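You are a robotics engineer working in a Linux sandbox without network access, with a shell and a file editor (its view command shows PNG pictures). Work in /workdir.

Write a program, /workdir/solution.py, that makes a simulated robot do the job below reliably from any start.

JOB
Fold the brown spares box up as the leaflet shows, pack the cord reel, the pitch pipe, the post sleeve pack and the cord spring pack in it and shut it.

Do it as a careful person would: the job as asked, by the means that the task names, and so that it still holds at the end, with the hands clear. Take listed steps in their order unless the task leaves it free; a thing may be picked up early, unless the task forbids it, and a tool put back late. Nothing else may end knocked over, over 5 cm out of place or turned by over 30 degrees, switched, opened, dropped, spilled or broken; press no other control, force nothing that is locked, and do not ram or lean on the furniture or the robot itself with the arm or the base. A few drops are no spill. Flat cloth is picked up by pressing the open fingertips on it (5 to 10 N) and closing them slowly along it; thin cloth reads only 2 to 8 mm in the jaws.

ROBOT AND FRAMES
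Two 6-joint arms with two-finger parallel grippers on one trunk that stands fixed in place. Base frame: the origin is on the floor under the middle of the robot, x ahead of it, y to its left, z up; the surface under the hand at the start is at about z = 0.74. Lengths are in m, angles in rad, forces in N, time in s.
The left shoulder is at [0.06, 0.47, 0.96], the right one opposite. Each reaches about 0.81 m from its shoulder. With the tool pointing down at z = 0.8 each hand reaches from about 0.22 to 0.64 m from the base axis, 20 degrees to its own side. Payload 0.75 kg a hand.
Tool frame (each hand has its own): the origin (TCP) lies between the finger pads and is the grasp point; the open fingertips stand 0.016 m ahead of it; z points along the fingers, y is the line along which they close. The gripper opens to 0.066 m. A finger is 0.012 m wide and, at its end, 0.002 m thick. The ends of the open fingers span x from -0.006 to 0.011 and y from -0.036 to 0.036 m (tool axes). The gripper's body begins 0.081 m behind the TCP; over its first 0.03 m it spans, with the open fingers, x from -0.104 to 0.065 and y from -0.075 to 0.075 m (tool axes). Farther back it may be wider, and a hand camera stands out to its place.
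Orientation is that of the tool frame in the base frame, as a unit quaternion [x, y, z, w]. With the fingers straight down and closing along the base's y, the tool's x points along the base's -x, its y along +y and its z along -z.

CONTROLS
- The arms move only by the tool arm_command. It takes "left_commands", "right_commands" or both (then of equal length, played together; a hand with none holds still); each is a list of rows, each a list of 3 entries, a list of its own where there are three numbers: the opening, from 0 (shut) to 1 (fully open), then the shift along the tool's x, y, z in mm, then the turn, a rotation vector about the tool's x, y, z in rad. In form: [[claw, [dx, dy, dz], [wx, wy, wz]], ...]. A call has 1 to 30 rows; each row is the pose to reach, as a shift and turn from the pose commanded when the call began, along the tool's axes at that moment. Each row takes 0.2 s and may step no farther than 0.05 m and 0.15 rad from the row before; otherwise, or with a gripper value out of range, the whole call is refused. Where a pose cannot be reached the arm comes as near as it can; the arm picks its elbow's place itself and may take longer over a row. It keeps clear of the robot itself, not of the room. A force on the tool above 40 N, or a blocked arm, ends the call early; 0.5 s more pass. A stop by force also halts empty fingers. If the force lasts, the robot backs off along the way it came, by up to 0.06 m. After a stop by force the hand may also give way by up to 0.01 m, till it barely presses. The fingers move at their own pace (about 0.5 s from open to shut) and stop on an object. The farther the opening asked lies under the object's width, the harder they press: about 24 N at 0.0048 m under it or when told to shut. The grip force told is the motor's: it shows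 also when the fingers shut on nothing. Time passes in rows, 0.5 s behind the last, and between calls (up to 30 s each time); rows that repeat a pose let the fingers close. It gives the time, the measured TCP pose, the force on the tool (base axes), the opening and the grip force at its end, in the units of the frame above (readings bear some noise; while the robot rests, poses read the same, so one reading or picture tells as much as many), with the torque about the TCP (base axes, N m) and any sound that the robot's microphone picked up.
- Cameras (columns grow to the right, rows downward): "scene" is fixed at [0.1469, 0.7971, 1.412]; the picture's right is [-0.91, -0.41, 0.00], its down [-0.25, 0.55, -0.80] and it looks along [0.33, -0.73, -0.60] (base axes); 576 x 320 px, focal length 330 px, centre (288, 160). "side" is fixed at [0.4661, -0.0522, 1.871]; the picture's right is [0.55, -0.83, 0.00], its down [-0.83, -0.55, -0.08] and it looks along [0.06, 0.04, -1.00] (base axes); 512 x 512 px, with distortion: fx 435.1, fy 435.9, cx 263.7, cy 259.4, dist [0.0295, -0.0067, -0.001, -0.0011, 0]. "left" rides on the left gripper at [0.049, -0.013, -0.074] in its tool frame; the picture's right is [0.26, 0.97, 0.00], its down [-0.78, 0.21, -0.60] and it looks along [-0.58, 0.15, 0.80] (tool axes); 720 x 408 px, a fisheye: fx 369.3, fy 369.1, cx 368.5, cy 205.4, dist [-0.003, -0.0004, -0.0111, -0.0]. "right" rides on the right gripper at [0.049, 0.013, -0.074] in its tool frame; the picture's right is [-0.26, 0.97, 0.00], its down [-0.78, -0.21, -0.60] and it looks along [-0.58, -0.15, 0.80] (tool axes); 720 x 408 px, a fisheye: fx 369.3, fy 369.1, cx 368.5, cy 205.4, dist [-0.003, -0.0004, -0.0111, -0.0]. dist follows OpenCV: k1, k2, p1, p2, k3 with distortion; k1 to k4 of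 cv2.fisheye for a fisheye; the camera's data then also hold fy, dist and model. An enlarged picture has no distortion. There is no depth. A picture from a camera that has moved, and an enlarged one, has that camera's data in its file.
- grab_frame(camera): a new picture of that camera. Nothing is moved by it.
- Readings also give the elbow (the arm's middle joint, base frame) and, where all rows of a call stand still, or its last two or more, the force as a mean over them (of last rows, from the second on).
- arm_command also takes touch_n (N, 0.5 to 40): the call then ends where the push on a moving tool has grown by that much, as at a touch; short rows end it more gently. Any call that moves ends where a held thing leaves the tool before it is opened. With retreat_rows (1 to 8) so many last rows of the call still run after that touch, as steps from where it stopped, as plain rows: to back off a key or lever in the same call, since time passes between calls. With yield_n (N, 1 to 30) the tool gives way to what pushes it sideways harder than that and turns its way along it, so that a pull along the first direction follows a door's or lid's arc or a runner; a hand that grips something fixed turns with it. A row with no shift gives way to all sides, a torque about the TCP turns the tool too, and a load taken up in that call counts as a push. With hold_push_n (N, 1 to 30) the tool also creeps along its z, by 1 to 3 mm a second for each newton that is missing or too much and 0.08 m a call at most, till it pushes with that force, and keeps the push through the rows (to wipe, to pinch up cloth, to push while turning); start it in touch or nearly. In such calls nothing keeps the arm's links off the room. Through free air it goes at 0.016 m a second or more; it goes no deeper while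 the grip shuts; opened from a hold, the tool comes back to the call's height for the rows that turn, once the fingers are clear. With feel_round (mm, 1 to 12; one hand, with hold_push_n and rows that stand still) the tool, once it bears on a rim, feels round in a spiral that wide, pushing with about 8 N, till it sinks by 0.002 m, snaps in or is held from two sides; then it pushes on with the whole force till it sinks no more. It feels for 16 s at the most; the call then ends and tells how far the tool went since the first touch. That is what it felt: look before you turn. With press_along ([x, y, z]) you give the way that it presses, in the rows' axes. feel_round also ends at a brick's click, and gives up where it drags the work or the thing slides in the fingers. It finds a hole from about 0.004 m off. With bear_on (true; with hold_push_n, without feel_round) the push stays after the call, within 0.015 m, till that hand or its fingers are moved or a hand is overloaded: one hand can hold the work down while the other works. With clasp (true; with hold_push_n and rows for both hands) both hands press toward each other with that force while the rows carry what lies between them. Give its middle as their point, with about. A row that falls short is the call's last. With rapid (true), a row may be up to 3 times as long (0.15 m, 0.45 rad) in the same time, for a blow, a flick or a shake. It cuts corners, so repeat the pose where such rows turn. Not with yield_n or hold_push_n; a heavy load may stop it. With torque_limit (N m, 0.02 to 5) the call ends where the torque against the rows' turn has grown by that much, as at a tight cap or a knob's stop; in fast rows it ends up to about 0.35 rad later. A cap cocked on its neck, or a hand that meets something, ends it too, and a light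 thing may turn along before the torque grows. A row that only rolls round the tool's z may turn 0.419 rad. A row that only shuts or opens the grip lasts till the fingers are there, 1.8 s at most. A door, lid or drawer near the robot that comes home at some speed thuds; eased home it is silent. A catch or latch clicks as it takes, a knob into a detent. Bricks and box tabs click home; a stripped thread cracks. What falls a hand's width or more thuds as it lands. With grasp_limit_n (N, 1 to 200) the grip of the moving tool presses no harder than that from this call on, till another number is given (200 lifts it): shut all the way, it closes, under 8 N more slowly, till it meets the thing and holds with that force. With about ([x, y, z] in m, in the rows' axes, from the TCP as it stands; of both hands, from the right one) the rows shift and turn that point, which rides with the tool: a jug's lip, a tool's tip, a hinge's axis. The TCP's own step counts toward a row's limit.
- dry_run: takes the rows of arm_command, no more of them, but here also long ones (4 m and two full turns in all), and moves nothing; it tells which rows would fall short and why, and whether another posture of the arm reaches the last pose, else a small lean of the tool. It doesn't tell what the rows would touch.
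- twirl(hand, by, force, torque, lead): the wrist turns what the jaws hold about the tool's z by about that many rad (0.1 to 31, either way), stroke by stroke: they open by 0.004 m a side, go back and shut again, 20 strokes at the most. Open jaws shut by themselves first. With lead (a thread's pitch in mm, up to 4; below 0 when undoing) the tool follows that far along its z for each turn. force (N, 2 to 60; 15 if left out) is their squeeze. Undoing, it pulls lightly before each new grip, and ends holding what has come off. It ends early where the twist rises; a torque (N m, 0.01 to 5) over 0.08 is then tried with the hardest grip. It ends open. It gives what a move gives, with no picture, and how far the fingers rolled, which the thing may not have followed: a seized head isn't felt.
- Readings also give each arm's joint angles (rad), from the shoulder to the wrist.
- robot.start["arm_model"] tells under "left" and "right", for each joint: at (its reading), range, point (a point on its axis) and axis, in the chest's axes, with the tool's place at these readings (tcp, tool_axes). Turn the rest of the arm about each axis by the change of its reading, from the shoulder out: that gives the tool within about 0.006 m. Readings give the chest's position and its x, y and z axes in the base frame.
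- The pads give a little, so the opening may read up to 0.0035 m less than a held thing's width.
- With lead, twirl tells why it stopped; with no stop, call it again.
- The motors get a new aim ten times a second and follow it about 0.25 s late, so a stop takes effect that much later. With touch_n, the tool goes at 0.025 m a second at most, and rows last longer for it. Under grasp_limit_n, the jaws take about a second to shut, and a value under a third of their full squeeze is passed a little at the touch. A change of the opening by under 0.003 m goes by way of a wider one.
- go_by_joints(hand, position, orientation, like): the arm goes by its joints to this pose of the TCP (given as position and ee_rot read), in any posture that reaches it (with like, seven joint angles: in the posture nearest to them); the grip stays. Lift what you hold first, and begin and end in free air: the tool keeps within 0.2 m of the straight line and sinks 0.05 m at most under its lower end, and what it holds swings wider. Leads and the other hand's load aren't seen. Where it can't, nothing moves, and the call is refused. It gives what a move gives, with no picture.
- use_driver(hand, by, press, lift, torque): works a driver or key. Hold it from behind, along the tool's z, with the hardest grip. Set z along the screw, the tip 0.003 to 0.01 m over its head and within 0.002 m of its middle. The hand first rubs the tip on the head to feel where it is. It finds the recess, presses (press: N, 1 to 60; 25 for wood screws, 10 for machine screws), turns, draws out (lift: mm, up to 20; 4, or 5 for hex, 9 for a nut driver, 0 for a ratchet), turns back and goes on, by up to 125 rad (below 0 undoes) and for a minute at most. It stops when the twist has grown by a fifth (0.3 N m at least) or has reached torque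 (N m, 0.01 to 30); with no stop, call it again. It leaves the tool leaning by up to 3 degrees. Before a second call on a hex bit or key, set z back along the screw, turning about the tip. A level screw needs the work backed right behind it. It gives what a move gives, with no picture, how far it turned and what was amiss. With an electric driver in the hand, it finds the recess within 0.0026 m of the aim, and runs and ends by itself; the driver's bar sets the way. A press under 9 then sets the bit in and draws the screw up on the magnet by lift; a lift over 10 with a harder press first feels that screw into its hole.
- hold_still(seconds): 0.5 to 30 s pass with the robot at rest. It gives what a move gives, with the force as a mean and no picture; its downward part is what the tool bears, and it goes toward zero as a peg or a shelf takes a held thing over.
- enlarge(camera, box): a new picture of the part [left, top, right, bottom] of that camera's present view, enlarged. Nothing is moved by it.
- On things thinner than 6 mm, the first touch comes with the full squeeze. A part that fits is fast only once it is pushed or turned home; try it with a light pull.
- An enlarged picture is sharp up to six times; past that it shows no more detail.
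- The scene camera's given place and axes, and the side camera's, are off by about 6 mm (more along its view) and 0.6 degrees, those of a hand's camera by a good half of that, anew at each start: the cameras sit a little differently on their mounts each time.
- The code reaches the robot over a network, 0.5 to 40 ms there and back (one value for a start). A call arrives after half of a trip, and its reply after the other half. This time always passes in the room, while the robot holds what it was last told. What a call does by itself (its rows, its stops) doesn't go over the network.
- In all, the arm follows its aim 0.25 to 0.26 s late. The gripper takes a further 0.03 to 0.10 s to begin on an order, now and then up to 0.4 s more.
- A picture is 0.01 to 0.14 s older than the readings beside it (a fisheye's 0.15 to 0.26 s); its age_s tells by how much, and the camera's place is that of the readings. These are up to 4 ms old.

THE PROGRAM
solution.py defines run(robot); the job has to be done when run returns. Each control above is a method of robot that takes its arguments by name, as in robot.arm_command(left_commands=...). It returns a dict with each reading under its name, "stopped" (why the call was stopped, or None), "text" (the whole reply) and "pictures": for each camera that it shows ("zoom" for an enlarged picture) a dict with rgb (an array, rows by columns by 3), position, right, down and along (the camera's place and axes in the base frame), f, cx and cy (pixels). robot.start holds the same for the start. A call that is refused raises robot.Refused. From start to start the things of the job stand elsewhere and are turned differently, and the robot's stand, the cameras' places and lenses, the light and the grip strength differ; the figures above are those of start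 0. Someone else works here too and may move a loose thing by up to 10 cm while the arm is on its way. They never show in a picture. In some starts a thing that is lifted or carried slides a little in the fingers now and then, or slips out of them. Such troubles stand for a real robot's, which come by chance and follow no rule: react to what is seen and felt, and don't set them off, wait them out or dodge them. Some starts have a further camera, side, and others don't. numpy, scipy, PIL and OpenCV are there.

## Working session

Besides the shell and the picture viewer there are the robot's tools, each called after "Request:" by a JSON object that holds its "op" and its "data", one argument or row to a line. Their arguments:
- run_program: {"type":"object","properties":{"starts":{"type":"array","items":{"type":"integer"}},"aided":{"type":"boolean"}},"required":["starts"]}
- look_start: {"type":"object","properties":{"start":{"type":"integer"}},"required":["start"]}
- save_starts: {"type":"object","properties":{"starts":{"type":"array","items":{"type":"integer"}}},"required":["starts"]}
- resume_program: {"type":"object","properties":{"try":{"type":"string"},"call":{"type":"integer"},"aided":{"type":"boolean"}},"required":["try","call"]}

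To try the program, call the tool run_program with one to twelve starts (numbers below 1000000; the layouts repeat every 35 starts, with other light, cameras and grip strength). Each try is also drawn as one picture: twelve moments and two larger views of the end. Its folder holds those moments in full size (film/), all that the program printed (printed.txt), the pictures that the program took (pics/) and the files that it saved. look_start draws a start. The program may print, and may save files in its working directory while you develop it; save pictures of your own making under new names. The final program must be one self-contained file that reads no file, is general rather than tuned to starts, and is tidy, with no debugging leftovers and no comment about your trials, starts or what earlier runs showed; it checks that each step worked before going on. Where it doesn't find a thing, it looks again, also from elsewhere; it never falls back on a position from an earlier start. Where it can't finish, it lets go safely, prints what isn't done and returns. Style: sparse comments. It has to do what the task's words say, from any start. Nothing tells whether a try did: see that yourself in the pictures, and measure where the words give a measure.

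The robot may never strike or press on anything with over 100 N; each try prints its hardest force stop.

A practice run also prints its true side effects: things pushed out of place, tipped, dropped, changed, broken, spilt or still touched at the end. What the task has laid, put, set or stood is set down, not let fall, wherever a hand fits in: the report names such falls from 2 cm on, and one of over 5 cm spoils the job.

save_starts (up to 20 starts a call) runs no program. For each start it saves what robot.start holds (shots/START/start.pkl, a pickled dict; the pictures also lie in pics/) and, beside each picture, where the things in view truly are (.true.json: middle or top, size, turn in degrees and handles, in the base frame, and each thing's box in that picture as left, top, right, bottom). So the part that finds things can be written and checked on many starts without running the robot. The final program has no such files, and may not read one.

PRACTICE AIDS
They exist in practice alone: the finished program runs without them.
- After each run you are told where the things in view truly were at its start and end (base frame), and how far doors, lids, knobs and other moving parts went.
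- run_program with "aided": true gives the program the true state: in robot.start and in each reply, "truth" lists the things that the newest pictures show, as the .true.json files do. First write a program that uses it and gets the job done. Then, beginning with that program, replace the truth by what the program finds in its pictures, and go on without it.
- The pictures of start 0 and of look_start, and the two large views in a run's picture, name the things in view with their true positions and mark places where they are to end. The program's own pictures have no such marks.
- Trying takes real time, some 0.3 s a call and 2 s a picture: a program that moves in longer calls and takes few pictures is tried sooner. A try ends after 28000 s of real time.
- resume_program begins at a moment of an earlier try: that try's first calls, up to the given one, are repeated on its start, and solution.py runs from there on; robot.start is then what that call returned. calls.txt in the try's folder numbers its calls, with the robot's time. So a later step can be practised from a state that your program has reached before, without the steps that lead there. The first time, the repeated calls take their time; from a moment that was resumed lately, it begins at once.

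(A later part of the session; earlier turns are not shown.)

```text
truly, parts that move: brown spares box lid turns from 90 (shut) to 0 (open) degrees: 0 at the start, -0.1 to 91.8 on the way, 91.8 at the end; brown spares box back wall turns from 90 (shut) to 0 (open) degrees: -0 at the start, -0.4 to 91.2 on the way, 87.6 at the end; brown spares box wall top turns from 90 (shut) to 0 (open) degrees: -0 at the start, -0 to 98.3 on the way, 88.1 at the end; brown spares box front wall turns from 90 (shut) to 0 (open) degrees: -0 at the start, -0 to 90.6 on the way, 89.4 at the end; brown spares box inner wall turns from 90 (shut) to 0 (open) degrees: -0 at the start, -0 to 109.6 on the way, 91.1 at the end; brown spares box right lid wing turns from 90 (shut) to 0 (open) degrees: 0 at the start, 0 to 158.2 on the way, 92 at the end; brown spares box left front ear turns from 90 (shut) to 0 (open) degrees: -0 at the start, -70.3 to 156.3 on the way, 89.6 at the end; brown spares box left lid wing turns from 90 (shut) to 0 (open) degrees: 0 at the start, -0.1 to 150.4 on the way, 88.2 at the end
Done: the box is folded, packed and shut.

start 142: the program ran to its end; ended at 1097 s after 718 calls; force stops 0; side effects: none; picture: runs/101_start142/film.png
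truly, at the start (base frame, m): brown spares box middle [0.395, 0.125, 0.741], turned 154.0 degrees; cord reel middle [0.444, 0.397, 0.751], turned -47.0 degrees; brown spares box inside top [0.394, 0.123, 0.743], turned 154.0 degrees; pitch pipe middle [0.598, 0.412, 0.749], turned -116.0 degrees; post sleeve pack middle [0.476, -0.25, 0.75], turned -134.0 degrees; cord spring pack middle [0.608, -0.254, 0.749], turned -126.0 degrees; brown spares box right front ear middle [0.335, 0.279, 0.741], turned to -0.0 degrees (shut 90.0, open 0.0); brown spares box front wall middle [0.445, 0.225, 0.741], turned to -0.0 degrees (shut 90.0, open 0.0); brown spares box right side middle [0.286, 0.179, 0.741], turned to 0.0 degrees (shut 90.0, open 0.0); brown spares box wall top middle [0.458, 0.251, 0.741], turned to -0.0 degrees (shut 90.0, open 0.0); brown spares box inner wall middle [0.47, 0.277, 0.741], turned to -0.0 degrees (shut 90.0, open 0.0); brown spares box right back ear middle [0.236, 0.078, 0.741], turned to 0.0 degrees (shut 90.0, open 0.0); brown spares box back wall middle [0.345, 0.024, 0.741], turned to -0.0 degrees (shut 90.0, open 0.0); brown spares box left front ear middle [0.554, 0.172, 0.741], turned to -0.0 degrees (shut 90.0, open 0.0); brown spares box left side middle [0.505, 0.071, 0.741], turned to 0.0 degrees (shut 90.0, open 0.0); brown spares box lid middle [0.298, -0.072, 0.741], turned to -0.0 degrees (shut 90.0, open 0.0)
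truly, at the end (base frame, m): brown spares box middle [0.376, -0.011, 0.741], turned 173.0 degrees; cord reel middle [0.413, -0.049, 0.754], turned -157.0 degrees; brown spares box inside top [0.376, -0.013, 0.743], turned 173.0 degrees; pitch pipe middle [0.42, 0.015, 0.752], turned 127.0 degrees; post sleeve pack middle [0.334, -0.036, 0.753], turned 173.0 degrees; cord spring pack middle [0.336, 0.023, 0.752], turned 173.0 degrees; brown spares box wall top middle [0.386, 0.072, 0.793], turned to 88.1 degrees (shut 90.0, open 0.0); brown spares box lid flap middle [0.385, 0.064, 0.775], turned to 88.6 degrees (shut 90.0, open 0.0); brown spares box front wall middle [0.387, 0.075, 0.767], turned to 89.4 degrees (shut 90.0, open 0.0); brown spares box inner wall middle [0.386, 0.068, 0.768], turned to 91.1 degrees (shut 90.0, open 0.0); brown spares box back wall middle [0.366, -0.098, 0.767], turned to 87.6 degrees (shut 90.0, open 0.0); brown spares box right front ear middle [0.32, 0.08, 0.767], turned to 89.6 degrees (shut 90.0, open 0.0); brown spares box left front ear middle [0.453, 0.064, 0.767], turned to 89.6 degrees (shut 90.0, open 0.0); brown spares box lid middle [0.376, -0.018, 0.794], turned to 91.0 degrees (shut 90.0, open 0.0); brown spares box right back ear middle [0.299, -0.085, 0.767], turned to 92.0 degrees (shut 90.0, open 0.0); brown spares box left back ear middle [0.434, -0.101, 0.767], turned to 92.1 degrees (shut 90.0, open 0.0)
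truly, parts that move: brown spares box right front ear turns from 90 (shut) to 0 (open) degrees: -0 at the start, -55 to 156.2 on the way, 89.6 at the end; brown spares box front wall turns from 90 (shut) to 0 (open) degrees: -0 at the start, -0 to 90.5 on the way, 89.4 at the end; brown spares box right side turns from 90 (shut) to 0 (open) degrees: 0 at the start, -0.1 to 153.8 on the way, 90.2 at the end; brown spares box wall top turns from 90 (shut) to 0 (open) degrees: -0 at the start, -0 to 96.9 on the way, 88.1 at the end; brown spares box inner wall turns from 90 (shut) to 0 (open) degrees: -0 at the start, -0 to 109.7 on the way, 91.1 at the end; brown spares box right back ear turns from 90 (shut) to 0 (open) degrees: 0 at the start, -54.9 to 161 on the way, 92 at the end; brown spares box back wall turns from 90 (shut) to 0 (open) degrees: -0 at the start, -0.6 to 90.8 on the way, 87.6 at the end; brown spares box left front ear turns from 90 (shut) to 0 (open) degrees: -0 at the start, -63.2 to 155.3 on the way, 89.6 at the end
Once more, moving the box into reach: it fell short.
Once more, moving the box into reach: it fell short.
Done: the box is folded, packed and shut.

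start 154: the program ran to its end; ended at 1053 s after 676 calls; force stops 0; side effects: none; picture: runs/101_start154/film.png
truly, at the start (base frame, m): brown spares box middle [0.504, -0.015, 0.741], turned -177.0 degrees; cord reel middle [0.434, 0.31, 0.751], turned 174.0 degrees; brown spares box inside top [0.504, -0.016, 0.743], turned -177.0 degrees; pitch pipe middle [0.533, 0.308, 0.749], turned -8.0 degrees; post sleeve pack middle [0.345, -0.37, 0.75], turned -53.0 degrees; cord spring pack middle [0.599, -0.424, 0.749], turned 93.0 degrees; brown spares box right back ear middle [0.387, -0.132, 0.741], turned to 0.0 degrees (shut 90.0, open 0.0); brown spares box right side middle [0.382, -0.021, 0.741], turned to 0.0 degrees (shut 90.0, open 0.0); brown spares box right lid wing middle [0.403, -0.243, 0.741], turned to 0.0 degrees (shut 90.0, open 0.0); brown spares box right front ear middle [0.376, 0.091, 0.741], turned to -0.0 degrees (shut 90.0, open 0.0); brown spares box back wall middle [0.509, -0.127, 0.741], turned to -0.0 degrees (shut 90.0, open 0.0); brown spares box lid middle [0.515, -0.234, 0.741], turned to 0.0 degrees (shut 90.0, open 0.0); brown spares box front wall middle [0.498, 0.097, 0.741], turned to -0.0 degrees (shut 90.0, open 0.0); brown spares box wall top middle [0.497, 0.126, 0.741], turned to -0.0 degrees (shut 90.0, open 0.0); brown spares box inner wall middle [0.495, 0.155, 0.741], turned to -0.0 degrees (shut 90.0, open 0.0); brown spares box lid flap middle [0.52, -0.336, 0.741], turned to 0.0 degrees (shut 90.0, open 0.0)
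truly, at the end (base frame, m): brown spares box middle [0.374, -0.013, 0.741], turned 174.0 degrees; cord reel middle [0.413, -0.046, 0.754], turned 74.0 degrees; brown spares box inside top [0.374, -0.014, 0.743], turned 174.0 degrees; pitch pipe middle [0.415, 0.011, 0.752], turned -123.0 degrees; post sleeve pack middle [0.33, -0.035, 0.753], turned 174.0 degrees; cord spring pack middle [0.337, 0.024, 0.752], turned -6.0 degrees; brown spares box wall top middle [0.383, 0.07, 0.793], turned to 87.7 degrees (shut 90.0, open 0.0); brown spares box lid flap middle [0.382, 0.062, 0.775], turned to 88.6 degrees (shut 90.0, open 0.0); brown spares box front wall middle [0.383, 0.074, 0.767], turned to 89.4 degrees (shut 90.0, open 0.0); brown spares box inner wall middle [0.383, 0.067, 0.768], turned to 91.5 degrees (shut 90.0, open 0.0); brown spares box back wall middle [0.365, -0.1, 0.767], turned to 87.6 degrees (shut 90.0, open 0.0); brown spares box left front ear middle [0.45, 0.063, 0.767], turned to 89.6 degrees (shut 90.0, open 0.0); brown spares box lid middle [0.373, -0.02, 0.795], turned to 90.9 degrees (shut 90.0, open 0.0); brown spares box right front ear middle [0.317, 0.077, 0.766], turned to 89.6 degrees (shut 90.0, open 0.0); brown spares box right back ear middle [0.298, -0.087, 0.766], turned to 92.1 degrees (shut 90.0, open 0.0); brown spares box left back ear middle [0.433, -0.102, 0.767], turned to 91.3 degrees (shut 90.0, open 0.0)
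truly, parts that move: brown spares box right back ear turns from 90 (shut) to 0 (open) degrees: 0 at the start, -64.6 to 162.1 on the way, 92.1 at the end; brown spares box right side turns from 90 (shut) to 0 (open) degrees: 0 at the start, -0.2 to 156.7 on the way, 91.2 at the end; brown spares box right lid wing turns from 90 (shut) to 0 (open) degrees: 0 at the start, 0 to 156.3 on the way, 92.7 at the end; brown spares box right front ear turns from 90 (shut) to 0 (open) degrees: -0 at the start, -64.6 to 157.4 on the way, 89.6 at the end; brown spares box back wall turns from 90 (shut) to 0 (open) degrees: -0 at the start, -0.1 to 91.2 on the way, 87.6 at the end; brown spares box lid turns from 90 (shut) to 0 (open) degrees: 0 at the start, -0.2 to 90.9 on the way, 90.9 at the end; brown spares box front wall turns from 90 (shut) to 0 (open) degrees: -0 at the start, -0 to 90.5 on the way, 89.4 at the end; brown spares box wall top turns from 90 (shut) to 0 (open) degrees: -0 at the start, -0 to 97.5 on the way, 87.7 at the end
Once more, moving the box into reach: it fell short.
Done: the box is folded, packed and shut.

start 153: the program ran to its end; ended at 1110 s after 724 calls; force stops 0; side effects: none; picture: runs/101_start153/film.png
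truly, at the start (base frame, m): brown spares box middle [0.458, 0.0, 0.741], turned -160.0 degrees; cord reel middle [0.4, 0.342, 0.751], turned 105.0 degrees; brown spares box inside top [0.459, -0.001, 0.743], turned -160.0 degrees; pitch pipe middle [0.492, 0.271, 0.749], turned 19.0 degrees; post sleeve pack middle [0.613, -0.393, 0.75], turned 42.0 degrees; cord spring pack middle [0.373, -0.374, 0.749], turned 108.0 degrees; brown spares box right front ear middle [0.305, 0.065, 0.741], turned to -0.0 degrees (shut 90.0, open 0.0); brown spares box inner wall middle [0.401, 0.16, 0.741], turned to -0.0 degrees (shut 90.0, open 0.0); brown spares box wall top middle [0.411, 0.133, 0.741], turned to -0.0 degrees (shut 90.0, open 0.0); brown spares box front wall middle [0.42, 0.106, 0.741], turned to -0.0 degrees (shut 90.0, open 0.0); brown spares box right back ear middle [0.381, -0.146, 0.741], turned to 0.0 degrees (shut 90.0, open 0.0); brown spares box right lid wing middle [0.428, -0.247, 0.741], turned to 0.0 degrees (shut 90.0, open 0.0); brown spares box right side middle [0.343, -0.041, 0.741], turned to 0.0 degrees (shut 90.0, open 0.0); brown spares box lid middle [0.532, -0.206, 0.741], turned to 0.0 degrees (shut 90.0, open 0.0); brown spares box back wall middle [0.496, -0.105, 0.741], turned to -0.0 degrees (shut 90.0, open 0.0); brown spares box left front ear middle [0.535, 0.147, 0.741], turned to -0.0 degrees (shut 90.0, open 0.0)
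truly, at the end (base frame, m): brown spares box middle [0.374, -0.02, 0.741], turned 172.0 degrees; cord reel middle [0.408, -0.056, 0.754], turned 4.0 degrees; brown spares box inside top [0.374, -0.022, 0.743], turned 172.0 degrees; pitch pipe middle [0.414, 0.001, 0.752], turned -74.0 degrees; post sleeve pack middle [0.332, -0.047, 0.753], turned -7.0 degrees; cord spring pack middle [0.338, 0.012, 0.752], turned -7.0 degrees; brown spares box wall top middle [0.385, 0.063, 0.793], turned to 88.2 degrees (shut 90.0, open 0.0); brown spares box lid flap middle [0.384, 0.055, 0.772], turned to 87.6 degrees (shut 90.0, open 0.0); brown spares box front wall middle [0.385, 0.066, 0.767], turned to 89.4 degrees (shut 90.0, open 0.0); brown spares box inner wall middle [0.384, 0.059, 0.768], turned to 91.0 degrees (shut 90.0, open 0.0); brown spares box back wall middle [0.362, -0.107, 0.767], turned to 87.6 degrees (shut 90.0, open 0.0); brown spares box right front ear middle [0.319, 0.071, 0.766], turned to 89.6 degrees (shut 90.0, open 0.0); brown spares box left front ear middle [0.451, 0.054, 0.767], turned to 89.6 degrees (shut 90.0, open 0.0); brown spares box lid middle [0.373, -0.027, 0.793], turned to 92.1 degrees (shut 90.0, open 0.0); brown spares box right back ear middle [0.296, -0.093, 0.766], turned to 90.9 degrees (shut 90.0, open 0.0); brown spares box left back ear middle [0.43, -0.111, 0.767], turned to 90.5 degrees (shut 90.0, open 0.0)
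truly, parts that move: brown spares box right front ear turns from 90 (shut) to 0 (open) degrees: -0 at the start, -63 to 158 on the way, 89.6 at the end; brown spares box inner wall turns from 90 (shut) to 0 (open) degrees: -0 at the start, -0 to 110.2 on the way, 91 at the end; brown spares box wall top turns from 90 (shut) to 0 (open) degrees: -0 at the start, -0 to 98.2 on the way, 88.2 at the end; brown spares box front wall turns from 90 (shut) to 0 (open) degrees: -0 at the start, -0 to 90.6 on the way, 89.4 at the end; brown spares box right back ear turns from 90 (shut) to 0 (open) degrees: 0 at the start, -63 to 159 on the way, 90.9 at the end; brown spares box right lid wing turns from 90 (shut) to 0 (open) degrees: 0 at the start, -0.6 to 159.9 on the way, 94.3 at the end; brown spares box right side turns from 90 (shut) to 0 (open) degrees: 0 at the start, -0.1 to 156.2 on the way, 91.1 at the end; brown spares box lid turns from 90 (shut) to 0 (open) degrees: 0 at the start, -0.5 to 92.1 on the way, 92.1 at the end
Once more, moving the box into reach: it fell short.
Done: the box is folded, packed and shut.

start 148: the program ran to its end; ended at 972 s after 648 calls; force stops 0; side effects: none; picture: runs/101_start148/film.png
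truly, at the start (base frame, m): brown spares box middle [0.453, -0.007, 0.741], turned 174.0 degrees; cord reel middle [0.359, 0.411, 0.751], turned 68.0 degrees; brown spares box inside top [0.453, -0.009, 0.743], turned 174.0 degrees; pitch pipe middle [0.501, 0.342, 0.749], turned 25.0 degrees; post sleeve pack middle [0.472, -0.49, 0.75], turned 20.0 degrees; cord spring pack middle [0.621, -0.398, 0.749], turned 20.0 degrees; brown spares box right front ear middle [0.344, 0.118, 0.741], turned to -0.0 degrees (shut 90.0, open 0.0); brown spares box right side middle [0.331, 0.006, 0.741], turned to 0.0 degrees (shut 90.0, open 0.0); brown spares box front wall middle [0.465, 0.105, 0.741], turned to -0.0 degrees (shut 90.0, open 0.0); brown spares box wall top middle [0.468, 0.133, 0.741], turned to -0.0 degrees (shut 90.0, open 0.0); brown spares box inner wall middle [0.471, 0.162, 0.741], turned to -0.0 degrees (shut 90.0, open 0.0); brown spares box right lid wing middle [0.317, -0.216, 0.741], turned to 0.0 degrees (shut 90.0, open 0.0); brown spares box right back ear middle [0.319, -0.105, 0.741], turned to 0.0 degrees (shut 90.0, open 0.0); brown spares box lid middle [0.429, -0.225, 0.741], turned to 0.0 degrees (shut 90.0, open 0.0); brown spares box back wall middle [0.441, -0.119, 0.741], turned to -0.0 degrees (shut 90.0, open 0.0); brown spares box lid flap middle [0.418, -0.327, 0.741], turned to 0.0 degrees (shut 90.0, open 0.0)
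truly, at the end (base frame, m): brown spares box middle [0.378, -0.013, 0.741], turned 175.0 degrees; cord reel middle [0.415, -0.044, 0.754], turned -49.0 degrees; brown spares box inside top [0.378, -0.014, 0.743], turned 175.0 degrees; pitch pipe middle [0.418, 0.015, 0.752], turned -88.0 degrees; post sleeve pack middle [0.337, -0.042, 0.753], turned -5.0 degrees; cord spring pack middle [0.339, 0.019, 0.752], turned -4.0 degrees; brown spares box wall top middle [0.385, 0.071, 0.793], turned to 87.9 degrees (shut 90.0, open 0.0); brown spares box lid flap middle [0.385, 0.062, 0.775], turned to 88.4 degrees (shut 90.0, open 0.0); brown spares box front wall middle [0.386, 0.074, 0.767], turned to 89.4 degrees (shut 90.0, open 0.0); brown spares box inner wall middle [0.385, 0.067, 0.768], turned to 91.3 degrees (shut 90.0, open 0.0); brown spares box back wall middle [0.371, -0.1, 0.767], turned to 87.7 degrees (shut 90.0, open 0.0); brown spares box right front ear middle [0.319, 0.076, 0.766], turned to 89.6 degrees (shut 90.0, open 0.0); brown spares box lid middle [0.378, -0.02, 0.794], turned to 91.1 degrees (shut 90.0, open 0.0); brown spares box left front ear middle [0.452, 0.065, 0.767], turned to 89.6 degrees (shut 90.0, open 0.0); brown spares box left back ear middle [0.439, -0.1, 0.767], turned to 92.5 degrees (shut 90.0, open 0.0); brown spares box right back ear middle [0.305, -0.089, 0.766], turned to 92.9 degrees (shut 90.0, open 0.0)
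truly, parts that move: brown spares box right front ear turns from 90 (shut) to 0 (open) degrees: -0 at the start, -70 to 155.7 on the way, 89.6 at the end; brown spares box right side turns from 90 (shut) to 0 (open) degrees: 0 at the start, -0.1 to 158.3 on the way, 91.3 at the end; brown spares box front wall turns from 90 (shut) to 0 (open) degrees: -0 at the start, -0 to 90.6 on the way, 89.4 at the end; brown spares box wall top turns from 90 (shut) to 0 (open) degrees: -0 at the start, -0 to 97.7 on the way, 87.9 at the end; brown spares box inner wall turns from 90 (shut) to 0 (open) degrees: -0 at the start, -0 to 109.7 on the way, 91.3 at the end; brown spares box right lid wing turns from 90 (shut) to 0 (open) degrees: 0 at the start, 0 to 163.1 on the way, 94.2 at the end; brown spares box right back ear turns from 90 (shut) to 0 (open) degrees: 0 at the start, -69.9 to 161.7 on the way, 92.9 at the end; brown spares box lid turns from 90 (shut) to 0 (open) degrees: 0 at the start, -0.4 to 91.1 on the way, 91.1 at the end
Once more, moving the box into reach: it fell short.
Once more, packing the cord reel: the cord reel has moved.
Once more, packing the cord reel: the cord reel has moved.
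Done: the box is folded, packed and shut.

start 151: the program ran to its end; ended at 1024 s after 675 calls; force stops 0; side effects: none; picture: runs/101_start151/film.png
truly, at the start (base frame, m): brown spares box middle [0.403, -0.052, 0.741], turned 156.0 degrees; cord reel middle [0.454, 0.407, 0.751], turned -102.0 degrees; brown spares box inside top [0.402, -0.054, 0.743], turned 156.0 degrees; pitch pipe middle [0.413, 0.313, 0.749], turned 172.0 degrees; post sleeve pack middle [0.573, -0.319, 0.75], turned -82.0 degrees; cord spring pack middle [0.581, -0.412, 0.749], turned 10.0 degrees; brown spares box back wall middle [0.356, -0.154, 0.741], turned to -0.0 degrees (shut 90.0, open 0.0); brown spares box right front ear middle [0.338, 0.101, 0.741], turned to -0.0 degrees (shut 90.0, open 0.0); brown spares box left back ear middle [0.467, -0.204, 0.741], turned to 0.0 degrees (shut 90.0, open 0.0); brown spares box lid middle [0.312, -0.252, 0.741], turned to 0.0 degrees (shut 90.0, open 0.0); brown spares box inner wall middle [0.473, 0.102, 0.741], turned to -0.0 degrees (shut 90.0, open 0.0); brown spares box wall top middle [0.461, 0.076, 0.741], turned to -0.0 degrees (shut 90.0, open 0.0); brown spares box left lid wing middle [0.412, -0.301, 0.741], turned to 0.0 degrees (shut 90.0, open 0.0); brown spares box front wall middle [0.449, 0.05, 0.741], turned to -0.0 degrees (shut 90.0, open 0.0); brown spares box right back ear middle [0.245, -0.104, 0.741], turned to 0.0 degrees (shut 90.0, open 0.0); brown spares box left side middle [0.514, -0.103, 0.741], turned to 0.0 degrees (shut 90.0, open 0.0)
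truly, at the end (base frame, m): brown spares box middle [0.378, -0.004, 0.741], turned 174.0 degrees; cord reel middle [0.414, -0.039, 0.754], turned 148.0 degrees; brown spares box inside top [0.378, -0.006, 0.743], turned 174.0 degrees; pitch pipe middle [0.418, 0.021, 0.752], turned 72.0 degrees; post sleeve pack middle [0.338, -0.034, 0.753], turned 174.0 degrees; cord spring pack middle [0.34, 0.027, 0.752], turned -6.0 degrees; brown spares box wall top middle [0.387, 0.079, 0.793], turned to 87.9 degrees (shut 90.0, open 0.0); brown spares box lid flap middle [0.386, 0.071, 0.776], turned to 88.9 degrees (shut 90.0, open 0.0); brown spares box front wall middle [0.387, 0.082, 0.767], turned to 89.4 degrees (shut 90.0, open 0.0); brown spares box inner wall middle [0.386, 0.075, 0.768], turned to 91.3 degrees (shut 90.0, open 0.0); brown spares box back wall middle [0.369, -0.091, 0.767], turned to 87.7 degrees (shut 90.0, open 0.0); brown spares box lid middle [0.377, -0.011, 0.795], turned to 90.5 degrees (shut 90.0, open 0.0); brown spares box right front ear middle [0.32, 0.086, 0.766], turned to 89.6 degrees (shut 90.0, open 0.0); brown spares box left front ear middle [0.453, 0.072, 0.767], turned to 89.6 degrees (shut 90.0, open 0.0); brown spares box right back ear middle [0.302, -0.078, 0.766], turned to 93.1 degrees (shut 90.0, open 0.0); brown spares box left back ear middle [0.437, -0.093, 0.767], turned to 92.5 degrees (shut 90.0, open 0.0)
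truly, parts that move: brown spares box back wall turns from 90 (shut) to 0 (open) degrees: -0 at the start, -0.5 to 91.3 on the way, 87.7 at the end; brown spares box right front ear turns from 90 (shut) to 0 (open) degrees: -0 at the start, -70.1 to 156.6 on the way, 89.6 at the end; brown spares box left back ear turns from 90 (shut) to 0 (open) degrees: 0 at the start, -69.8 to 163.5 on the way, 92.5 at the end; brown spares box lid turns from 90 (shut) to 0 (open) degrees: 0 at the start, -0.3 to 90.5 on the way, 90.5 at the end; brown spares box inner wall turns from 90 (shut) to 0 (open) degrees: -0 at the start, -0 to 109.9 on the way, 91.3 at the end; brown spares box wall top turns from 90 (shut) to 0 (open) degrees: -0 at the start, -0 to 98 on the way, 87.9 at the end; brown spares box left lid wing turns from 90 (shut) to 0 (open) degrees: 0 at the start, 0 to 165.1 on the way, 96.1 at the end; brown spares box front wall turns from 90 (shut) to 0 (open) degrees: -0 at the start, -0 to 90.5 on the way, 89.4 at the end
Once more, moving the box into reach: it fell short.
Once more, moving the box into reach: it fell short.
Done: the box is folded, packed and shut.

start 143: the program ran to its end; ended at 1025 s after 649 calls; force stops 0; side effects: none; picture: runs/101_start143/film.png
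truly, at the start (base frame, m): brown spares box middle [0.437, 0.072, 0.741], turned -179.0 degrees; cord reel middle [0.495, 0.335, 0.751], turned -145.0 degrees; brown spares box inside top [0.437, 0.07, 0.743], turned -179.0 degrees; pitch pipe middle [0.378, 0.354, 0.749], turned 3.0 degrees; post sleeve pack middle [0.333, -0.351, 0.75], turned 123.0 degrees; cord spring pack middle [0.474, -0.427, 0.749], turned -156.0 degrees; brown spares box right lid wing middle [0.33, -0.153, 0.741], turned to 0.0 degrees (shut 90.0, open 0.0); brown spares box right back ear middle [0.318, -0.042, 0.741], turned to 0.0 degrees (shut 90.0, open 0.0); brown spares box lid middle [0.442, -0.147, 0.741], turned to 0.0 degrees (shut 90.0, open 0.0); brown spares box back wall middle [0.44, -0.04, 0.741], turned to -0.0 degrees (shut 90.0, open 0.0); brown spares box right side middle [0.315, 0.069, 0.741], turned to 0.0 degrees (shut 90.0, open 0.0); brown spares box right front ear middle [0.313, 0.182, 0.741], turned to -0.0 degrees (shut 90.0, open 0.0); brown spares box lid flap middle [0.444, -0.25, 0.741], turned to 0.0 degrees (shut 90.0, open 0.0); brown spares box left lid wing middle [0.554, -0.148, 0.741], turned to 0.0 degrees (shut 90.0, open 0.0); brown spares box front wall middle [0.435, 0.184, 0.741], turned to -0.0 degrees (shut 90.0, open 0.0); brown spares box wall top middle [0.434, 0.213, 0.741], turned to -0.0 degrees (shut 90.0, open 0.0)
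truly, at the end (base frame, m): brown spares box middle [0.378, -0.007, 0.741], turned 174.0 degrees; cord reel middle [0.415, -0.042, 0.754], turned 102.0 degrees; brown spares box inside top [0.378, -0.009, 0.743], turned 174.0 degrees; pitch pipe middle [0.419, 0.017, 0.752], turned -113.0 degrees; post sleeve pack middle [0.335, -0.031, 0.753], turned -6.0 degrees; cord spring pack middle [0.34, 0.026, 0.752], turned 174.0 degrees; brown spares box wall top middle [0.386, 0.076, 0.793], turned to 87.7 degrees (shut 90.0, open 0.0); brown spares box lid flap middle [0.386, 0.068, 0.774], turned to 88.3 degrees (shut 90.0, open 0.0); brown spares box front wall middle [0.387, 0.079, 0.767], turned to 89.4 degrees (shut 90.0, open 0.0); brown spares box inner wall middle [0.386, 0.072, 0.768], turned to 91.5 degrees (shut 90.0, open 0.0); brown spares box back wall middle [0.369, -0.094, 0.767], turned to 87.8 degrees (shut 90.0, open 0.0); brown spares box right front ear middle [0.32, 0.083, 0.767], turned to 89.6 degrees (shut 90.0, open 0.0); brown spares box left front ear middle [0.453, 0.069, 0.767], turned to 89.6 degrees (shut 90.0, open 0.0); brown spares box lid middle [0.377, -0.014, 0.794], turned to 91.4 degrees (shut 90.0, open 0.0); brown spares box right back ear middle [0.302, -0.081, 0.767], turned to 93.4 degrees (shut 90.0, open 0.0); brown spares box left back ear middle [0.437, -0.095, 0.767], turned to 93.1 degrees (shut 90.0, open 0.0)
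truly, parts that move: brown spares box right lid wing turns from 90 (shut) to 0 (open) degrees: 0 at the start, 0 to 164.3 on the way, 97 at the end; brown spares box right back ear turns from 90 (shut) to 0 (open) degrees: 0 at the start, -65.1 to 165 on the way, 93.4 at the end; brown spares box lid turns from 90 (shut) to 0 (open) degrees: 0 at the start, -0.5 to 91.4 on the way, 91.4 at the end; brown spares box back wall turns from 90 (shut) to 0 (open) degrees: -0 at the start, -1.5 to 91.2 on the way, 87.8 at the end; brown spares box right side turns from 90 (shut) to 0 (open) degrees: 0 at the start, -0.1 to 156.9 on the way, 90.7 at the end; brown spares box right front ear turns from 90 (shut) to 0 (open) degrees: -0 at the start, -65.2 to 156.7 on the way, 89.6 at the end; brown spares box lid flap turns from 90 (shut) to 0 (open) degrees: 0 at the start, -41.5 to 122.7 on the way, 88.3 at the end; brown spares box left lid wing turns from 90 (shut) to 0 (open) degrees: 0 at the start, 0 to 164 on the way, 97.7 at the end
Done: the box is folded, packed and shut.

start 156: the program ran to its end; ended at 981 s after 587 calls; force stops 0; side effects: none; picture: runs/101_start156/film.png
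truly, at the start (base frame, m): brown spares box middle [0.416, 0.024, 0.741], turned -180.0 degrees; cord reel middle [0.49, 0.312, 0.751], turned 40.0 degrees; brown spares box inside top [0.416, 0.022, 0.743], turned -180.0 degrees; pitch pipe middle [0.654, 0.227, 0.749], turned 41.0 degrees; post sleeve pack middle [0.375, -0.381, 0.75], turned 62.0 degrees; cord spring pack middle [0.513, -0.425, 0.749], turned 107.0 degrees; brown spares box right lid wing middle [0.305, -0.2, 0.741], turned to 0.0 degrees (shut 90.0, open 0.0); brown spares box lid middle [0.417, -0.196, 0.741], turned to 0.0 degrees (shut 90.0, open 0.0); brown spares box right front ear middle [0.293, 0.135, 0.741], turned to -0.0 degrees (shut 90.0, open 0.0); brown spares box lid flap middle [0.417, -0.298, 0.741], turned to 0.0 degrees (shut 90.0, open 0.0); brown spares box front wall middle [0.415, 0.136, 0.741], turned to -0.0 degrees (shut 90.0, open 0.0); brown spares box wall top middle [0.415, 0.165, 0.741], turned to -0.0 degrees (shut 90.0, open 0.0); brown spares box inner wall middle [0.415, 0.193, 0.741], turned to -0.0 degrees (shut 90.0, open 0.0); brown spares box right side middle [0.294, 0.023, 0.741], turned to 0.0 degrees (shut 90.0, open 0.0); brown spares box right back ear middle [0.294, -0.089, 0.741], turned to 0.0 degrees (shut 90.0, open 0.0); brown spares box back wall middle [0.416, -0.089, 0.741], turned to -0.0 degrees (shut 90.0, open 0.0)
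truly, at the end (base frame, m): brown spares box middle [0.378, -0.011, 0.741], turned 173.0 degrees; cord reel middle [0.414, -0.047, 0.754], turned -75.0 degrees; brown spares box inside top [0.378, -0.012, 0.743], turned 173.0 degrees; pitch pipe middle [0.419, 0.015, 0.752], turned -62.0 degrees; post sleeve pack middle [0.339, -0.039, 0.753], turned -6.0 degrees; cord spring pack middle [0.339, 0.023, 0.752], turned -6.0 degrees; brown spares box wall top middle [0.388, 0.072, 0.793], turned to 87.8 degrees (shut 90.0, open 0.0); brown spares box lid flap middle [0.387, 0.064, 0.775], turned to 88.4 degrees (shut 90.0, open 0.0); brown spares box front wall middle [0.388, 0.076, 0.767], turned to 89.4 degrees (shut 90.0, open 0.0); brown spares box inner wall middle [0.388, 0.069, 0.768], turned to 91.4 degrees (shut 90.0, open 0.0); brown spares box left front ear middle [0.455, 0.065, 0.767], turned to 89.6 degrees (shut 90.0, open 0.0); brown spares box back wall middle [0.369, -0.098, 0.767], turned to 87.7 degrees (shut 90.0, open 0.0); brown spares box lid middle [0.378, -0.018, 0.794], turned to 91.1 degrees (shut 90.0, open 0.0); brown spares box right front ear middle [0.322, 0.08, 0.766], turned to 89.6 degrees (shut 90.0, open 0.0); brown spares box right back ear middle [0.302, -0.084, 0.766], turned to 92.7 degrees (shut 90.0, open 0.0); brown spares box left back ear middle [0.437, -0.1, 0.767], turned to 91.9 degrees (shut 90.0, open 0.0)
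truly, parts that move: brown spares box right lid wing turns from 90 (shut) to 0 (open) degrees: 0 at the start, -1.4 to 159.5 on the way, 93.2 at the end; brown spares box lid turns from 90 (shut) to 0 (open) degrees: 0 at the start, -0.1 to 91.1 on the way, 91.1 at the end; brown spares box right front ear turns from 90 (shut) to 0 (open) degrees: -0 at the start, -60.5 to 156.4 on the way, 89.6 at the end; brown spares box lid flap turns from 90 (shut) to 0 (open) degrees: 0 at the start, -40.9 to 122.4 on the way, 88.4 at the end; brown spares box front wall turns from 90 (shut) to 0 (open) degrees: -0 at the start, -0 to 90.6 on the way, 89.4 at the end; brown spares box wall top turns from 90 (shut) to 0 (open) degrees: -0 at the start, -0 to 98.2 on the way, 87.8 at the end; brown spares box inner wall turns from 90 (shut) to 0 (open) degrees: -0 at the start, -0 to 110.3 on the way, 91.4 at the end; brown spares box right side turns from 90 (shut) to 0 (open) degrees: 0 at the start, -0.1 to 155.4 on the way, 91.2 at the end
Done: the box is folded, packed and shut.

start 162: the program ran to its end; ended at 1032 s after 682 calls; force stops 0; side effects: none; picture: runs/101_start162/film.png
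truly, at the start (base frame, m): brown spares box middle [0.433, 0.062, 0.741], turned -165.0 degrees; cord reel middle [0.448, 0.36, 0.751], turned 74.0 degrees; brown spares box inside top [0.433, 0.061, 0.743], turned -165.0 degrees; pitch pipe middle [0.582, 0.325, 0.749], turned -13.0 degrees; post sleeve pack middle [0.27, -0.233, 0.75], turned 52.0 degrees; cord spring pack middle [0.418, -0.346, 0.749], turned 79.0 degrees; brown spares box right front ear middle [0.285, 0.138, 0.741], turned to -0.0 degrees (shut 90.0, open 0.0); brown spares box wall top middle [0.395, 0.198, 0.741], turned to -0.0 degrees (shut 90.0, open 0.0); brown spares box front wall middle [0.403, 0.17, 0.741], turned to -0.0 degrees (shut 90.0, open 0.0); brown spares box inner wall middle [0.388, 0.226, 0.741], turned to -0.0 degrees (shut 90.0, open 0.0); brown spares box right side middle [0.315, 0.03, 0.741], turned to 0.0 degrees (shut 90.0, open 0.0); brown spares box right back ear middle [0.345, -0.078, 0.741], turned to 0.0 degrees (shut 90.0, open 0.0); brown spares box left front ear middle [0.521, 0.203, 0.741], turned to -0.0 degrees (shut 90.0, open 0.0); brown spares box right lid wing middle [0.384, -0.182, 0.741], turned to 0.0 degrees (shut 90.0, open 0.0); brown spares box back wall middle [0.463, -0.046, 0.741], turned to -0.0 degrees (shut 90.0, open 0.0); brown spares box left side middle [0.551, 0.095, 0.741], turned to 0.0 degrees (shut 90.0, open 0.0)
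truly, at the end (base frame, m): brown spares box middle [0.376, -0.017, 0.741], turned 175.0 degrees; cord reel middle [0.411, -0.052, 0.754], turned -42.0 degrees; brown spares box inside top [0.376, -0.018, 0.743], turned 175.0 degrees; pitch pipe middle [0.418, 0.007, 0.752], turned -128.0 degrees; post sleeve pack middle [0.334, -0.046, 0.753], turned -5.0 degrees; cord spring pack middle [0.339, 0.015, 0.752], turned -6.0 degrees; brown spares box wall top middle [0.384, 0.066, 0.793], turned to 88.8 degrees (shut 90.0, open 0.0); brown spares box lid flap middle [0.383, 0.058, 0.772], turned to 87.7 degrees (shut 90.0, open 0.0); brown spares box front wall middle [0.385, 0.07, 0.767], turned to 89.4 degrees (shut 90.0, open 0.0); brown spares box inner wall middle [0.384, 0.063, 0.768], turned to 90.4 degrees (shut 90.0, open 0.0); brown spares box right front ear middle [0.318, 0.073, 0.766], turned to 89.6 degrees (shut 90.0, open 0.0); brown spares box left front ear middle [0.451, 0.06, 0.767], turned to 89.6 degrees (shut 90.0, open 0.0); brown spares box lid middle [0.376, -0.024, 0.793], turned to 92.0 degrees (shut 90.0, open 0.0); brown spares box back wall middle [0.368, -0.104, 0.767], turned to 87.7 degrees (shut 90.0, open 0.0); brown spares box right back ear middle [0.301, -0.092, 0.766], turned to 92.4 degrees (shut 90.0, open 0.0); brown spares box left back ear middle [0.436, -0.105, 0.767], turned to 91.9 degrees (shut 90.0, open 0.0)
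truly, parts that move: brown spares box right front ear turns from 90 (shut) to 0 (open) degrees: -0 at the start, -64 to 157.4 on the way, 89.6 at the end; brown spares box wall top turns from 90 (shut) to 0 (open) degrees: -0 at the start, -0 to 98.2 on the way, 88.8 at the end; brown spares box front wall turns from 90 (shut) to 0 (open) degrees: -0 at the start, -0 to 90.5 on the way, 89.4 at the end; brown spares box inner wall turns from 90 (shut) to 0 (open) degrees: -0 at the start, -0 to 109.4 on the way, 90.4 at the end; brown spares box right side turns from 90 (shut) to 0 (open) degrees: 0 at the start, 0 to 156.5 on the way, 91.3 at the end; brown spares box right back ear turns from 90 (shut) to 0 (open) degrees: 0 at the start, -63.9 to 160.3 on the way, 92.4 at the end; brown spares box left front ear turns from 90 (shut) to 0 (open) degrees: -0 at the start, -59.4 to 157.5 on the way, 89.6 at the end; brown spares box right lid wing turns from 90 (shut) to 0 (open) degrees: 0 at the start, 0 to 154.8 on the way, 92.3 at the end
Once more, moving the box into reach: it fell short.
Done: the box is folded, packed and shut.

start 168: the program ran to its end; ended at 1095 s after 726 calls; force stops 0; side effects: none; picture: runs/101_start168/film.png
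truly, at the start (base frame, m): brown spares box middle [0.46, 0.054, 0.741], turned 149.0 degrees; cord reel middle [0.31, 0.288, 0.751], turned 38.0 degrees; brown spares box inside top [0.459, 0.053, 0.743], turned 149.0 degrees; pitch pipe middle [0.656, 0.354, 0.749], turned -20.0 degrees; post sleeve pack middle [0.551, -0.419, 0.75], turned 26.0 degrees; cord spring pack middle [0.411, -0.316, 0.749], turned -93.0 degrees; brown spares box right side middle [0.355, 0.116, 0.741], turned to 0.0 degrees (shut 90.0, open 0.0); brown spares box right front ear middle [0.412, 0.213, 0.741], turned to -0.0 degrees (shut 90.0, open 0.0); brown spares box right back ear middle [0.298, 0.02, 0.741], turned to 0.0 degrees (shut 90.0, open 0.0); brown spares box lid middle [0.348, -0.134, 0.741], turned to 0.0 degrees (shut 90.0, open 0.0); brown spares box lid flap middle [0.295, -0.223, 0.741], turned to 0.0 degrees (shut 90.0, open 0.0); brown spares box right lid wing middle [0.25, -0.08, 0.741], turned to 0.0 degrees (shut 90.0, open 0.0); brown spares box left lid wing middle [0.442, -0.194, 0.741], turned to 0.0 degrees (shut 90.0, open 0.0); brown spares box front wall middle [0.517, 0.151, 0.741], turned to -0.0 degrees (shut 90.0, open 0.0); brown spares box back wall middle [0.402, -0.042, 0.741], turned to -0.0 degrees (shut 90.0, open 0.0); brown spares box wall top middle [0.532, 0.175, 0.741], turned to -0.0 degrees (shut 90.0, open 0.0)
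truly, at the end (base frame, m): brown spares box middle [0.381, -0.005, 0.741], turned 174.0 degrees; cord reel middle [0.419, -0.041, 0.754], turned -58.0 degrees; brown spares box inside top [0.381, -0.007, 0.743], turned 174.0 degrees; pitch pipe middle [0.421, 0.021, 0.752], turned -137.0 degrees; post sleeve pack middle [0.34, -0.03, 0.753], turned -6.0 degrees; cord spring pack middle [0.346, 0.027, 0.752], turned 174.0 degrees; brown spares box wall top middle [0.39, 0.078, 0.793], turned to 88.8 degrees (shut 90.0, open 0.0); brown spares box lid flap middle [0.389, 0.07, 0.774], turned to 88.2 degrees (shut 90.0, open 0.0); brown spares box front wall middle [0.39, 0.081, 0.767], turned to 89.4 degrees (shut 90.0, open 0.0); brown spares box inner wall middle [0.39, 0.074, 0.768], turned to 90.4 degrees (shut 90.0, open 0.0); brown spares box back wall middle [0.372, -0.092, 0.767], turned to 87.7 degrees (shut 90.0, open 0.0); brown spares box right front ear middle [0.323, 0.085, 0.767], turned to 89.6 degrees (shut 90.0, open 0.0); brown spares box left front ear middle [0.457, 0.071, 0.767], turned to 89.6 degrees (shut 90.0, open 0.0); brown spares box lid middle [0.38, -0.012, 0.794], turned to 91.4 degrees (shut 90.0, open 0.0); brown spares box right back ear middle [0.305, -0.08, 0.767], turned to 92.4 degrees (shut 90.0, open 0.0); brown spares box left back ear middle [0.44, -0.094, 0.767], turned to 92.4 degrees (shut 90.0, open 0.0)
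truly, parts that move: brown spares box right side turns from 90 (shut) to 0 (open) degrees: 0 at the start, 0 to 158 on the way, 89.9 at the end; brown spares box right front ear turns from 90 (shut) to 0 (open) degrees: -0 at the start, -68.9 to 155.7 on the way, 89.6 at the end; brown spares box right back ear turns from 90 (shut) to 0 (open) degrees: 0 at the start, -68.8 to 162.5 on the way, 92.4 at the end; brown spares box lid turns from 90 (shut) to 0 (open) degrees: 0 at the start, -0.1 to 91.4 on the way, 91.4 at the end; brown spares box lid flap turns from 90 (shut) to 0 (open) degrees: 0 at the start, -41.9 to 123.3 on the way, 88.2 at the end; brown spares box right lid wing turns from 90 (shut) to 0 (open) degrees: 0 at the start, 0 to 162.1 on the way, 96.4 at the end; brown spares box left lid wing turns from 90 (shut) to 0 (open) degrees: 0 at the start, 0 to 167 on the way, 97.9 at the end; brown spares box front wall turns from 90 (shut) to 0 (open) degrees: -0 at the start, -0 to 90.6 on the way, 89.4 at the end
Once more, moving the box into reach: it fell short.
Once more, moving the box into reach: it fell short.
Once more, moving the box into reach: it fell short.
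Done: the box is folded, packed and shut.
```

```bash
cd /workdir; ls runs/101_start149 runs/101_start149/film; ls runs/101_start149/pics | tail -30; cat src/f_pack.py
```

```text
runs/101_start149:
calls.txt
film
film.png
pics
printed.txt
solution.py

runs/101_start149/film:
00_0s.png
01_50s.png
02_85s.png
03_128s.png
04_183s.png
05_259s.png
06_325s.png
07_453s.png
08_634s.png
09_786s.png
10_922s.png
11_1073s.png
661_zoom.json
661_zoom.png
664_right.json
664_right.png
669_right.json
669_right.png
686_left.json
686_left.png
687_right.json
687_right.png
688_zoom.json
688_zoom.png
695_left.json
695_left.png
703_left.json
703_left.png
704_right.json
704_right.png
705_zoom.json
705_zoom.png
715_left.json
715_left.png
716_right.json
716_right.png
740_left.json
740_left.png
741_right.json
741_right.png
742_zoom.json
742_zoom.png
# ---------------------------------------------------------------- packing

OVER_THINGS, OVER_WALLS = 0.034, 0.064


def gripping(p, R):
    """Where the fingertips are when they hold a thing whose foot is at p."""
    return p + R[:, 2] * [1, 1, 0] * 0.007 + Z * (0.005 + 0.02 * abs(R[2, 1]))


def looking(p, R):
    return gripping(p, R) + R @ [0.018, 0, -0.085]


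def carries(arm, R, route, turn):
    """Whether the arm follows the route without a jump, turning the thing on the first leg."""
    poses = [(route[0] + (route[1] - route[0]) * s, rot_z(turn * s) @ R) for s in np.linspace(0, 1, 9)]
    joints = [arm.easy(gripping(p, R), R) for p, R in poses + [(p, poses[-1][1]) for p in route[2:]]]
    return all(q is not None for q in joints) and np.abs(np.diff(joints, axis=0)).max() < 1


class Packer(Folder):
    """Picks the things up and sets them down. A grasp is the hand's orientation, which turns with the thing."""

    def __init__(self, robot):
        super().__init__(robot)
        self.items = [Item(*row) for row in ITEMS]

    def others(self, item):
        return [i for i in self.items if i is not item and i.p is not None]

    def grasps(self, arm, item, most=45):
        """The grasps that the arm reaches, each with its cost; the most upright and roomy first."""
        tops = [i.corners(*i.p[:2], i.yaw)[1] for i in self.others(item)]
        card = self.box.points(*EDGES[:2])[::3]
        near = np.vstack([[Z * 9], card[card[:, 2] > TABLE + 0.01], *tops, *((c + np.roll(c, 1, 0)) / 2 for c in tops)])
        headings = range(0, 360, 20) if item.round else np.degrees(item.yaw) + A([0, 180])
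        found = []
        for heading, lean, tilt in product(headings, range(-min(most, 30), most + 1, 5),
                                           (0, 6, -6, 12, -12)[:5 if most else 1]):
            R = leaning(heading, lean) @ rot(X * rad(tilt))
            q = arm.easy(gripping(item.p, R), R)
            if q is not None and all(arm.easy(p, R) is not None
                                     for p in (gripping(item.p + Z * 0.04, R), looking(item.p, R))):
                tips = [item.p + Z * 0.015 + R[:, 1] * s * (item.size[1] / 2 + 0.012) for s in (1, -1)]
                room = cdist(np.vstack([tips, arm.body(q)]), near).min()
                found.append((abs(lean) + 3 * abs(tilt) + 2 * abs(q[5]) + 1500 * max(0, 0.022 - room), R))
        return sorted(found, key=lambda grasp: grasp[0])

    def carry(self, item, plan):
        """plan() gives the arm, the grasp, the route of the thing's foot, and its turn about the vertical."""
        rig, was = self.rig, item.p
        arm, R = plan()[:2]
        rig.rise(arm, height=0.12)
        if not item.find(rig.look_from({arm: Goal(looking(item.p, R), R, 1)})):
            item.p = None
            raise Failed(f'the {item.name} is not where it was')
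        if np.linalg.norm(item.p - was) > 0.015:
            raise Failed(f'the {item.name} has moved')

        arm, R, route, turn = plan()
        at, opening = gripping(item.p, R), min(1, (item.size[1] + 0.017) / FULL_OPEN)
        rig.swing({arm: Goal(at - R[:, 2] * 0.06, R, opening)})
        rig.go(arm, at - R[:, 2] * 0.03)
        rig.settle(arm)
        if not item.lies_there(rig.look(arm)):
            raise Failed(f'the {item.name} has moved')
        rig.go(arm, at, speed=0.06)
        rig.go(arm, grip=0, wait=4)
        item.p, down = None, rot_z(turn) @ R
        self.check_grip(arm, item)
        rig.move({arm: [Goal(at + Z * 0.01), Goal(gripping(route[0], R))]}, speed=0.06, carrying=True)
        rig.move({arm: [Goal(gripping(p, down), down) for p in route[1:-1]]}, speed=0.12, carrying=True)
        rig.settle(arm, within=0.002)
        self.check_grip(arm, item)
        rig.go(arm, gripping(route[-1], down), force=-Z, speed=0.06, carrying=True, wait=1)
        rig.make_up(arm, -Z, 3)
        self.check_grip(arm, item)
        rig.go(arm, grip=(item.size[1] + 0.009) / FULL_OPEN, force=0 * Z, wait=3)
        item.p, item.yaw = A([*route[-1][:2], TABLE]), item.yaw + turn
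        rig.go(arm, arm.aim[0] - down[:, 2] * 0.03, speed=0.08)
        rig.rise(arm, height=0.12)

    def check_grip(self, arm, item):
        self.note_item(f'width {arm.width * 1000:.1f}', item)
        if not -0.006 < arm.width - item.size[1] < 0.003:
            raise Failed(f'the {item.name} is not between the jaws')

    def by_nearness(self, item):
        return sorted(self.rig.arms, key=lambda a: np.linalg.norm(a.shoulder - item.p))

    def upright(self, item, within):
        arm = self.by_nearness(item)[0]
        return np.linalg.norm((item.p - arm.shoulder)[:2]) < within and bool(self.grasps(arm, item, 0))

    def set_aside(self, item, room):
        """Sets it down on the nearest cell of room where a hand can take it from above."""
        def plan():
            arm = self.by_nearness(item)[0]
            reach = np.linalg.norm((GRID - arm.shoulder)[..., :2], axis=2)
            apart = [np.linalg.norm(GRID - i.p, axis=2) > 0.095 for i in self.others(item)]
            spots = GRID[np.all([room, reach > 0.23, reach < 0.53, GRID[..., 1] * arm.side > 0, *apart], 0)]
            spots = spots[np.argsort(np.linalg.norm(spots - item.p, axis=1))]
            for (_, R), to in product(self.grasps(arm, item)[:3], spots[::20]):
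                turn = wrap(rad(bearing(to - arm.shoulder) - bearing(item.p - arm.shoulder)))
                route = [item.p + Z * OVER_THINGS, to + Z * OVER_THINGS, to]
                if carries(arm, R, route, turn):
                    return arm, R, route, turn
            raise Failed(f'no place is found to set the {item.name} aside')
        if self.grasps(self.by_nearness(item)[0], item):
            self.carry(item, plan)
        else:
            self.draw_near(item)

    def draw_near(self, item):
        """Draws a thing that no grasp reaches towards the middle of the arm's range, under a fingertip."""
        rig, arm = self.rig, self.by_nearness(item)[0]
        top = item.p + Z * item.size[2]
        to = top + unit((arm.home - top) * [1, 1, 0]) * 0.06
        R, item.p = reaching(arm, [top, to]), None
        rig.travel({arm: Goal(standing(top + Z * 0.015, R), R, 0)}, height=0.12)
        rig.move({arm: [Goal(standing(top, R), force=-Z * 4), Goal(standing(to, R))]}, speed=0.05)
        rig.rise(arm)

    def put_in(self, item):
        """Brings it in over a side, well in front of the wings, with the hand's large camera turned from the lid.

        A gap is left along the sides for the wings to come down in."""
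        box = self.box

        def plan():
            taken = [i.p for i in self.others(item) if i.packed]
            aside = 37 if item.round else 73 - item.size[0] / MM / 2
            slots = product((aside, -aside), (31, -28))
            free = [slot for slot in slots if all(np.linalg.norm(box.at(*slot) - p) > 0.045 for p in taken)]
            across, side = box.along(1, 0) if item.round else box.along(0, 1), np.sign(box.local(item.p)[0])
            for arm in self.by_nearness(item):
                ways = [(cost, R, wrap(rad(bearing(across * s) - bearing(R[:, 1]))))
                        for cost, R in self.grasps(arm, item, 0) for s in (1, -1)]
                ways.sort(key=lambda way: way[0] + 4 * abs(way[2]))
                for (x, y), (_, R, turn) in product(sorted(free, key=lambda slot: -slot[0] * side), ways):
                    route = [item.p + Z * OVER_THINGS, box.at(side * 155, -25) + Z * OVER_THINGS]
                    route += [box.at(*spot) + Z * OVER_WALLS for spot in ((side * 155, -25), (x, -25), (x, y))]
                    route.append(box.at(x, y, 3))
                    if rot_z(turn) @ R[:, 0] @ box.along(0, 1) > -0.5 and carries(arm, R, route, turn):
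                        return arm, R, route, turn
            raise Failed(f'no hand takes the {item.name} to the box')
        self.carry(item, plan)
```

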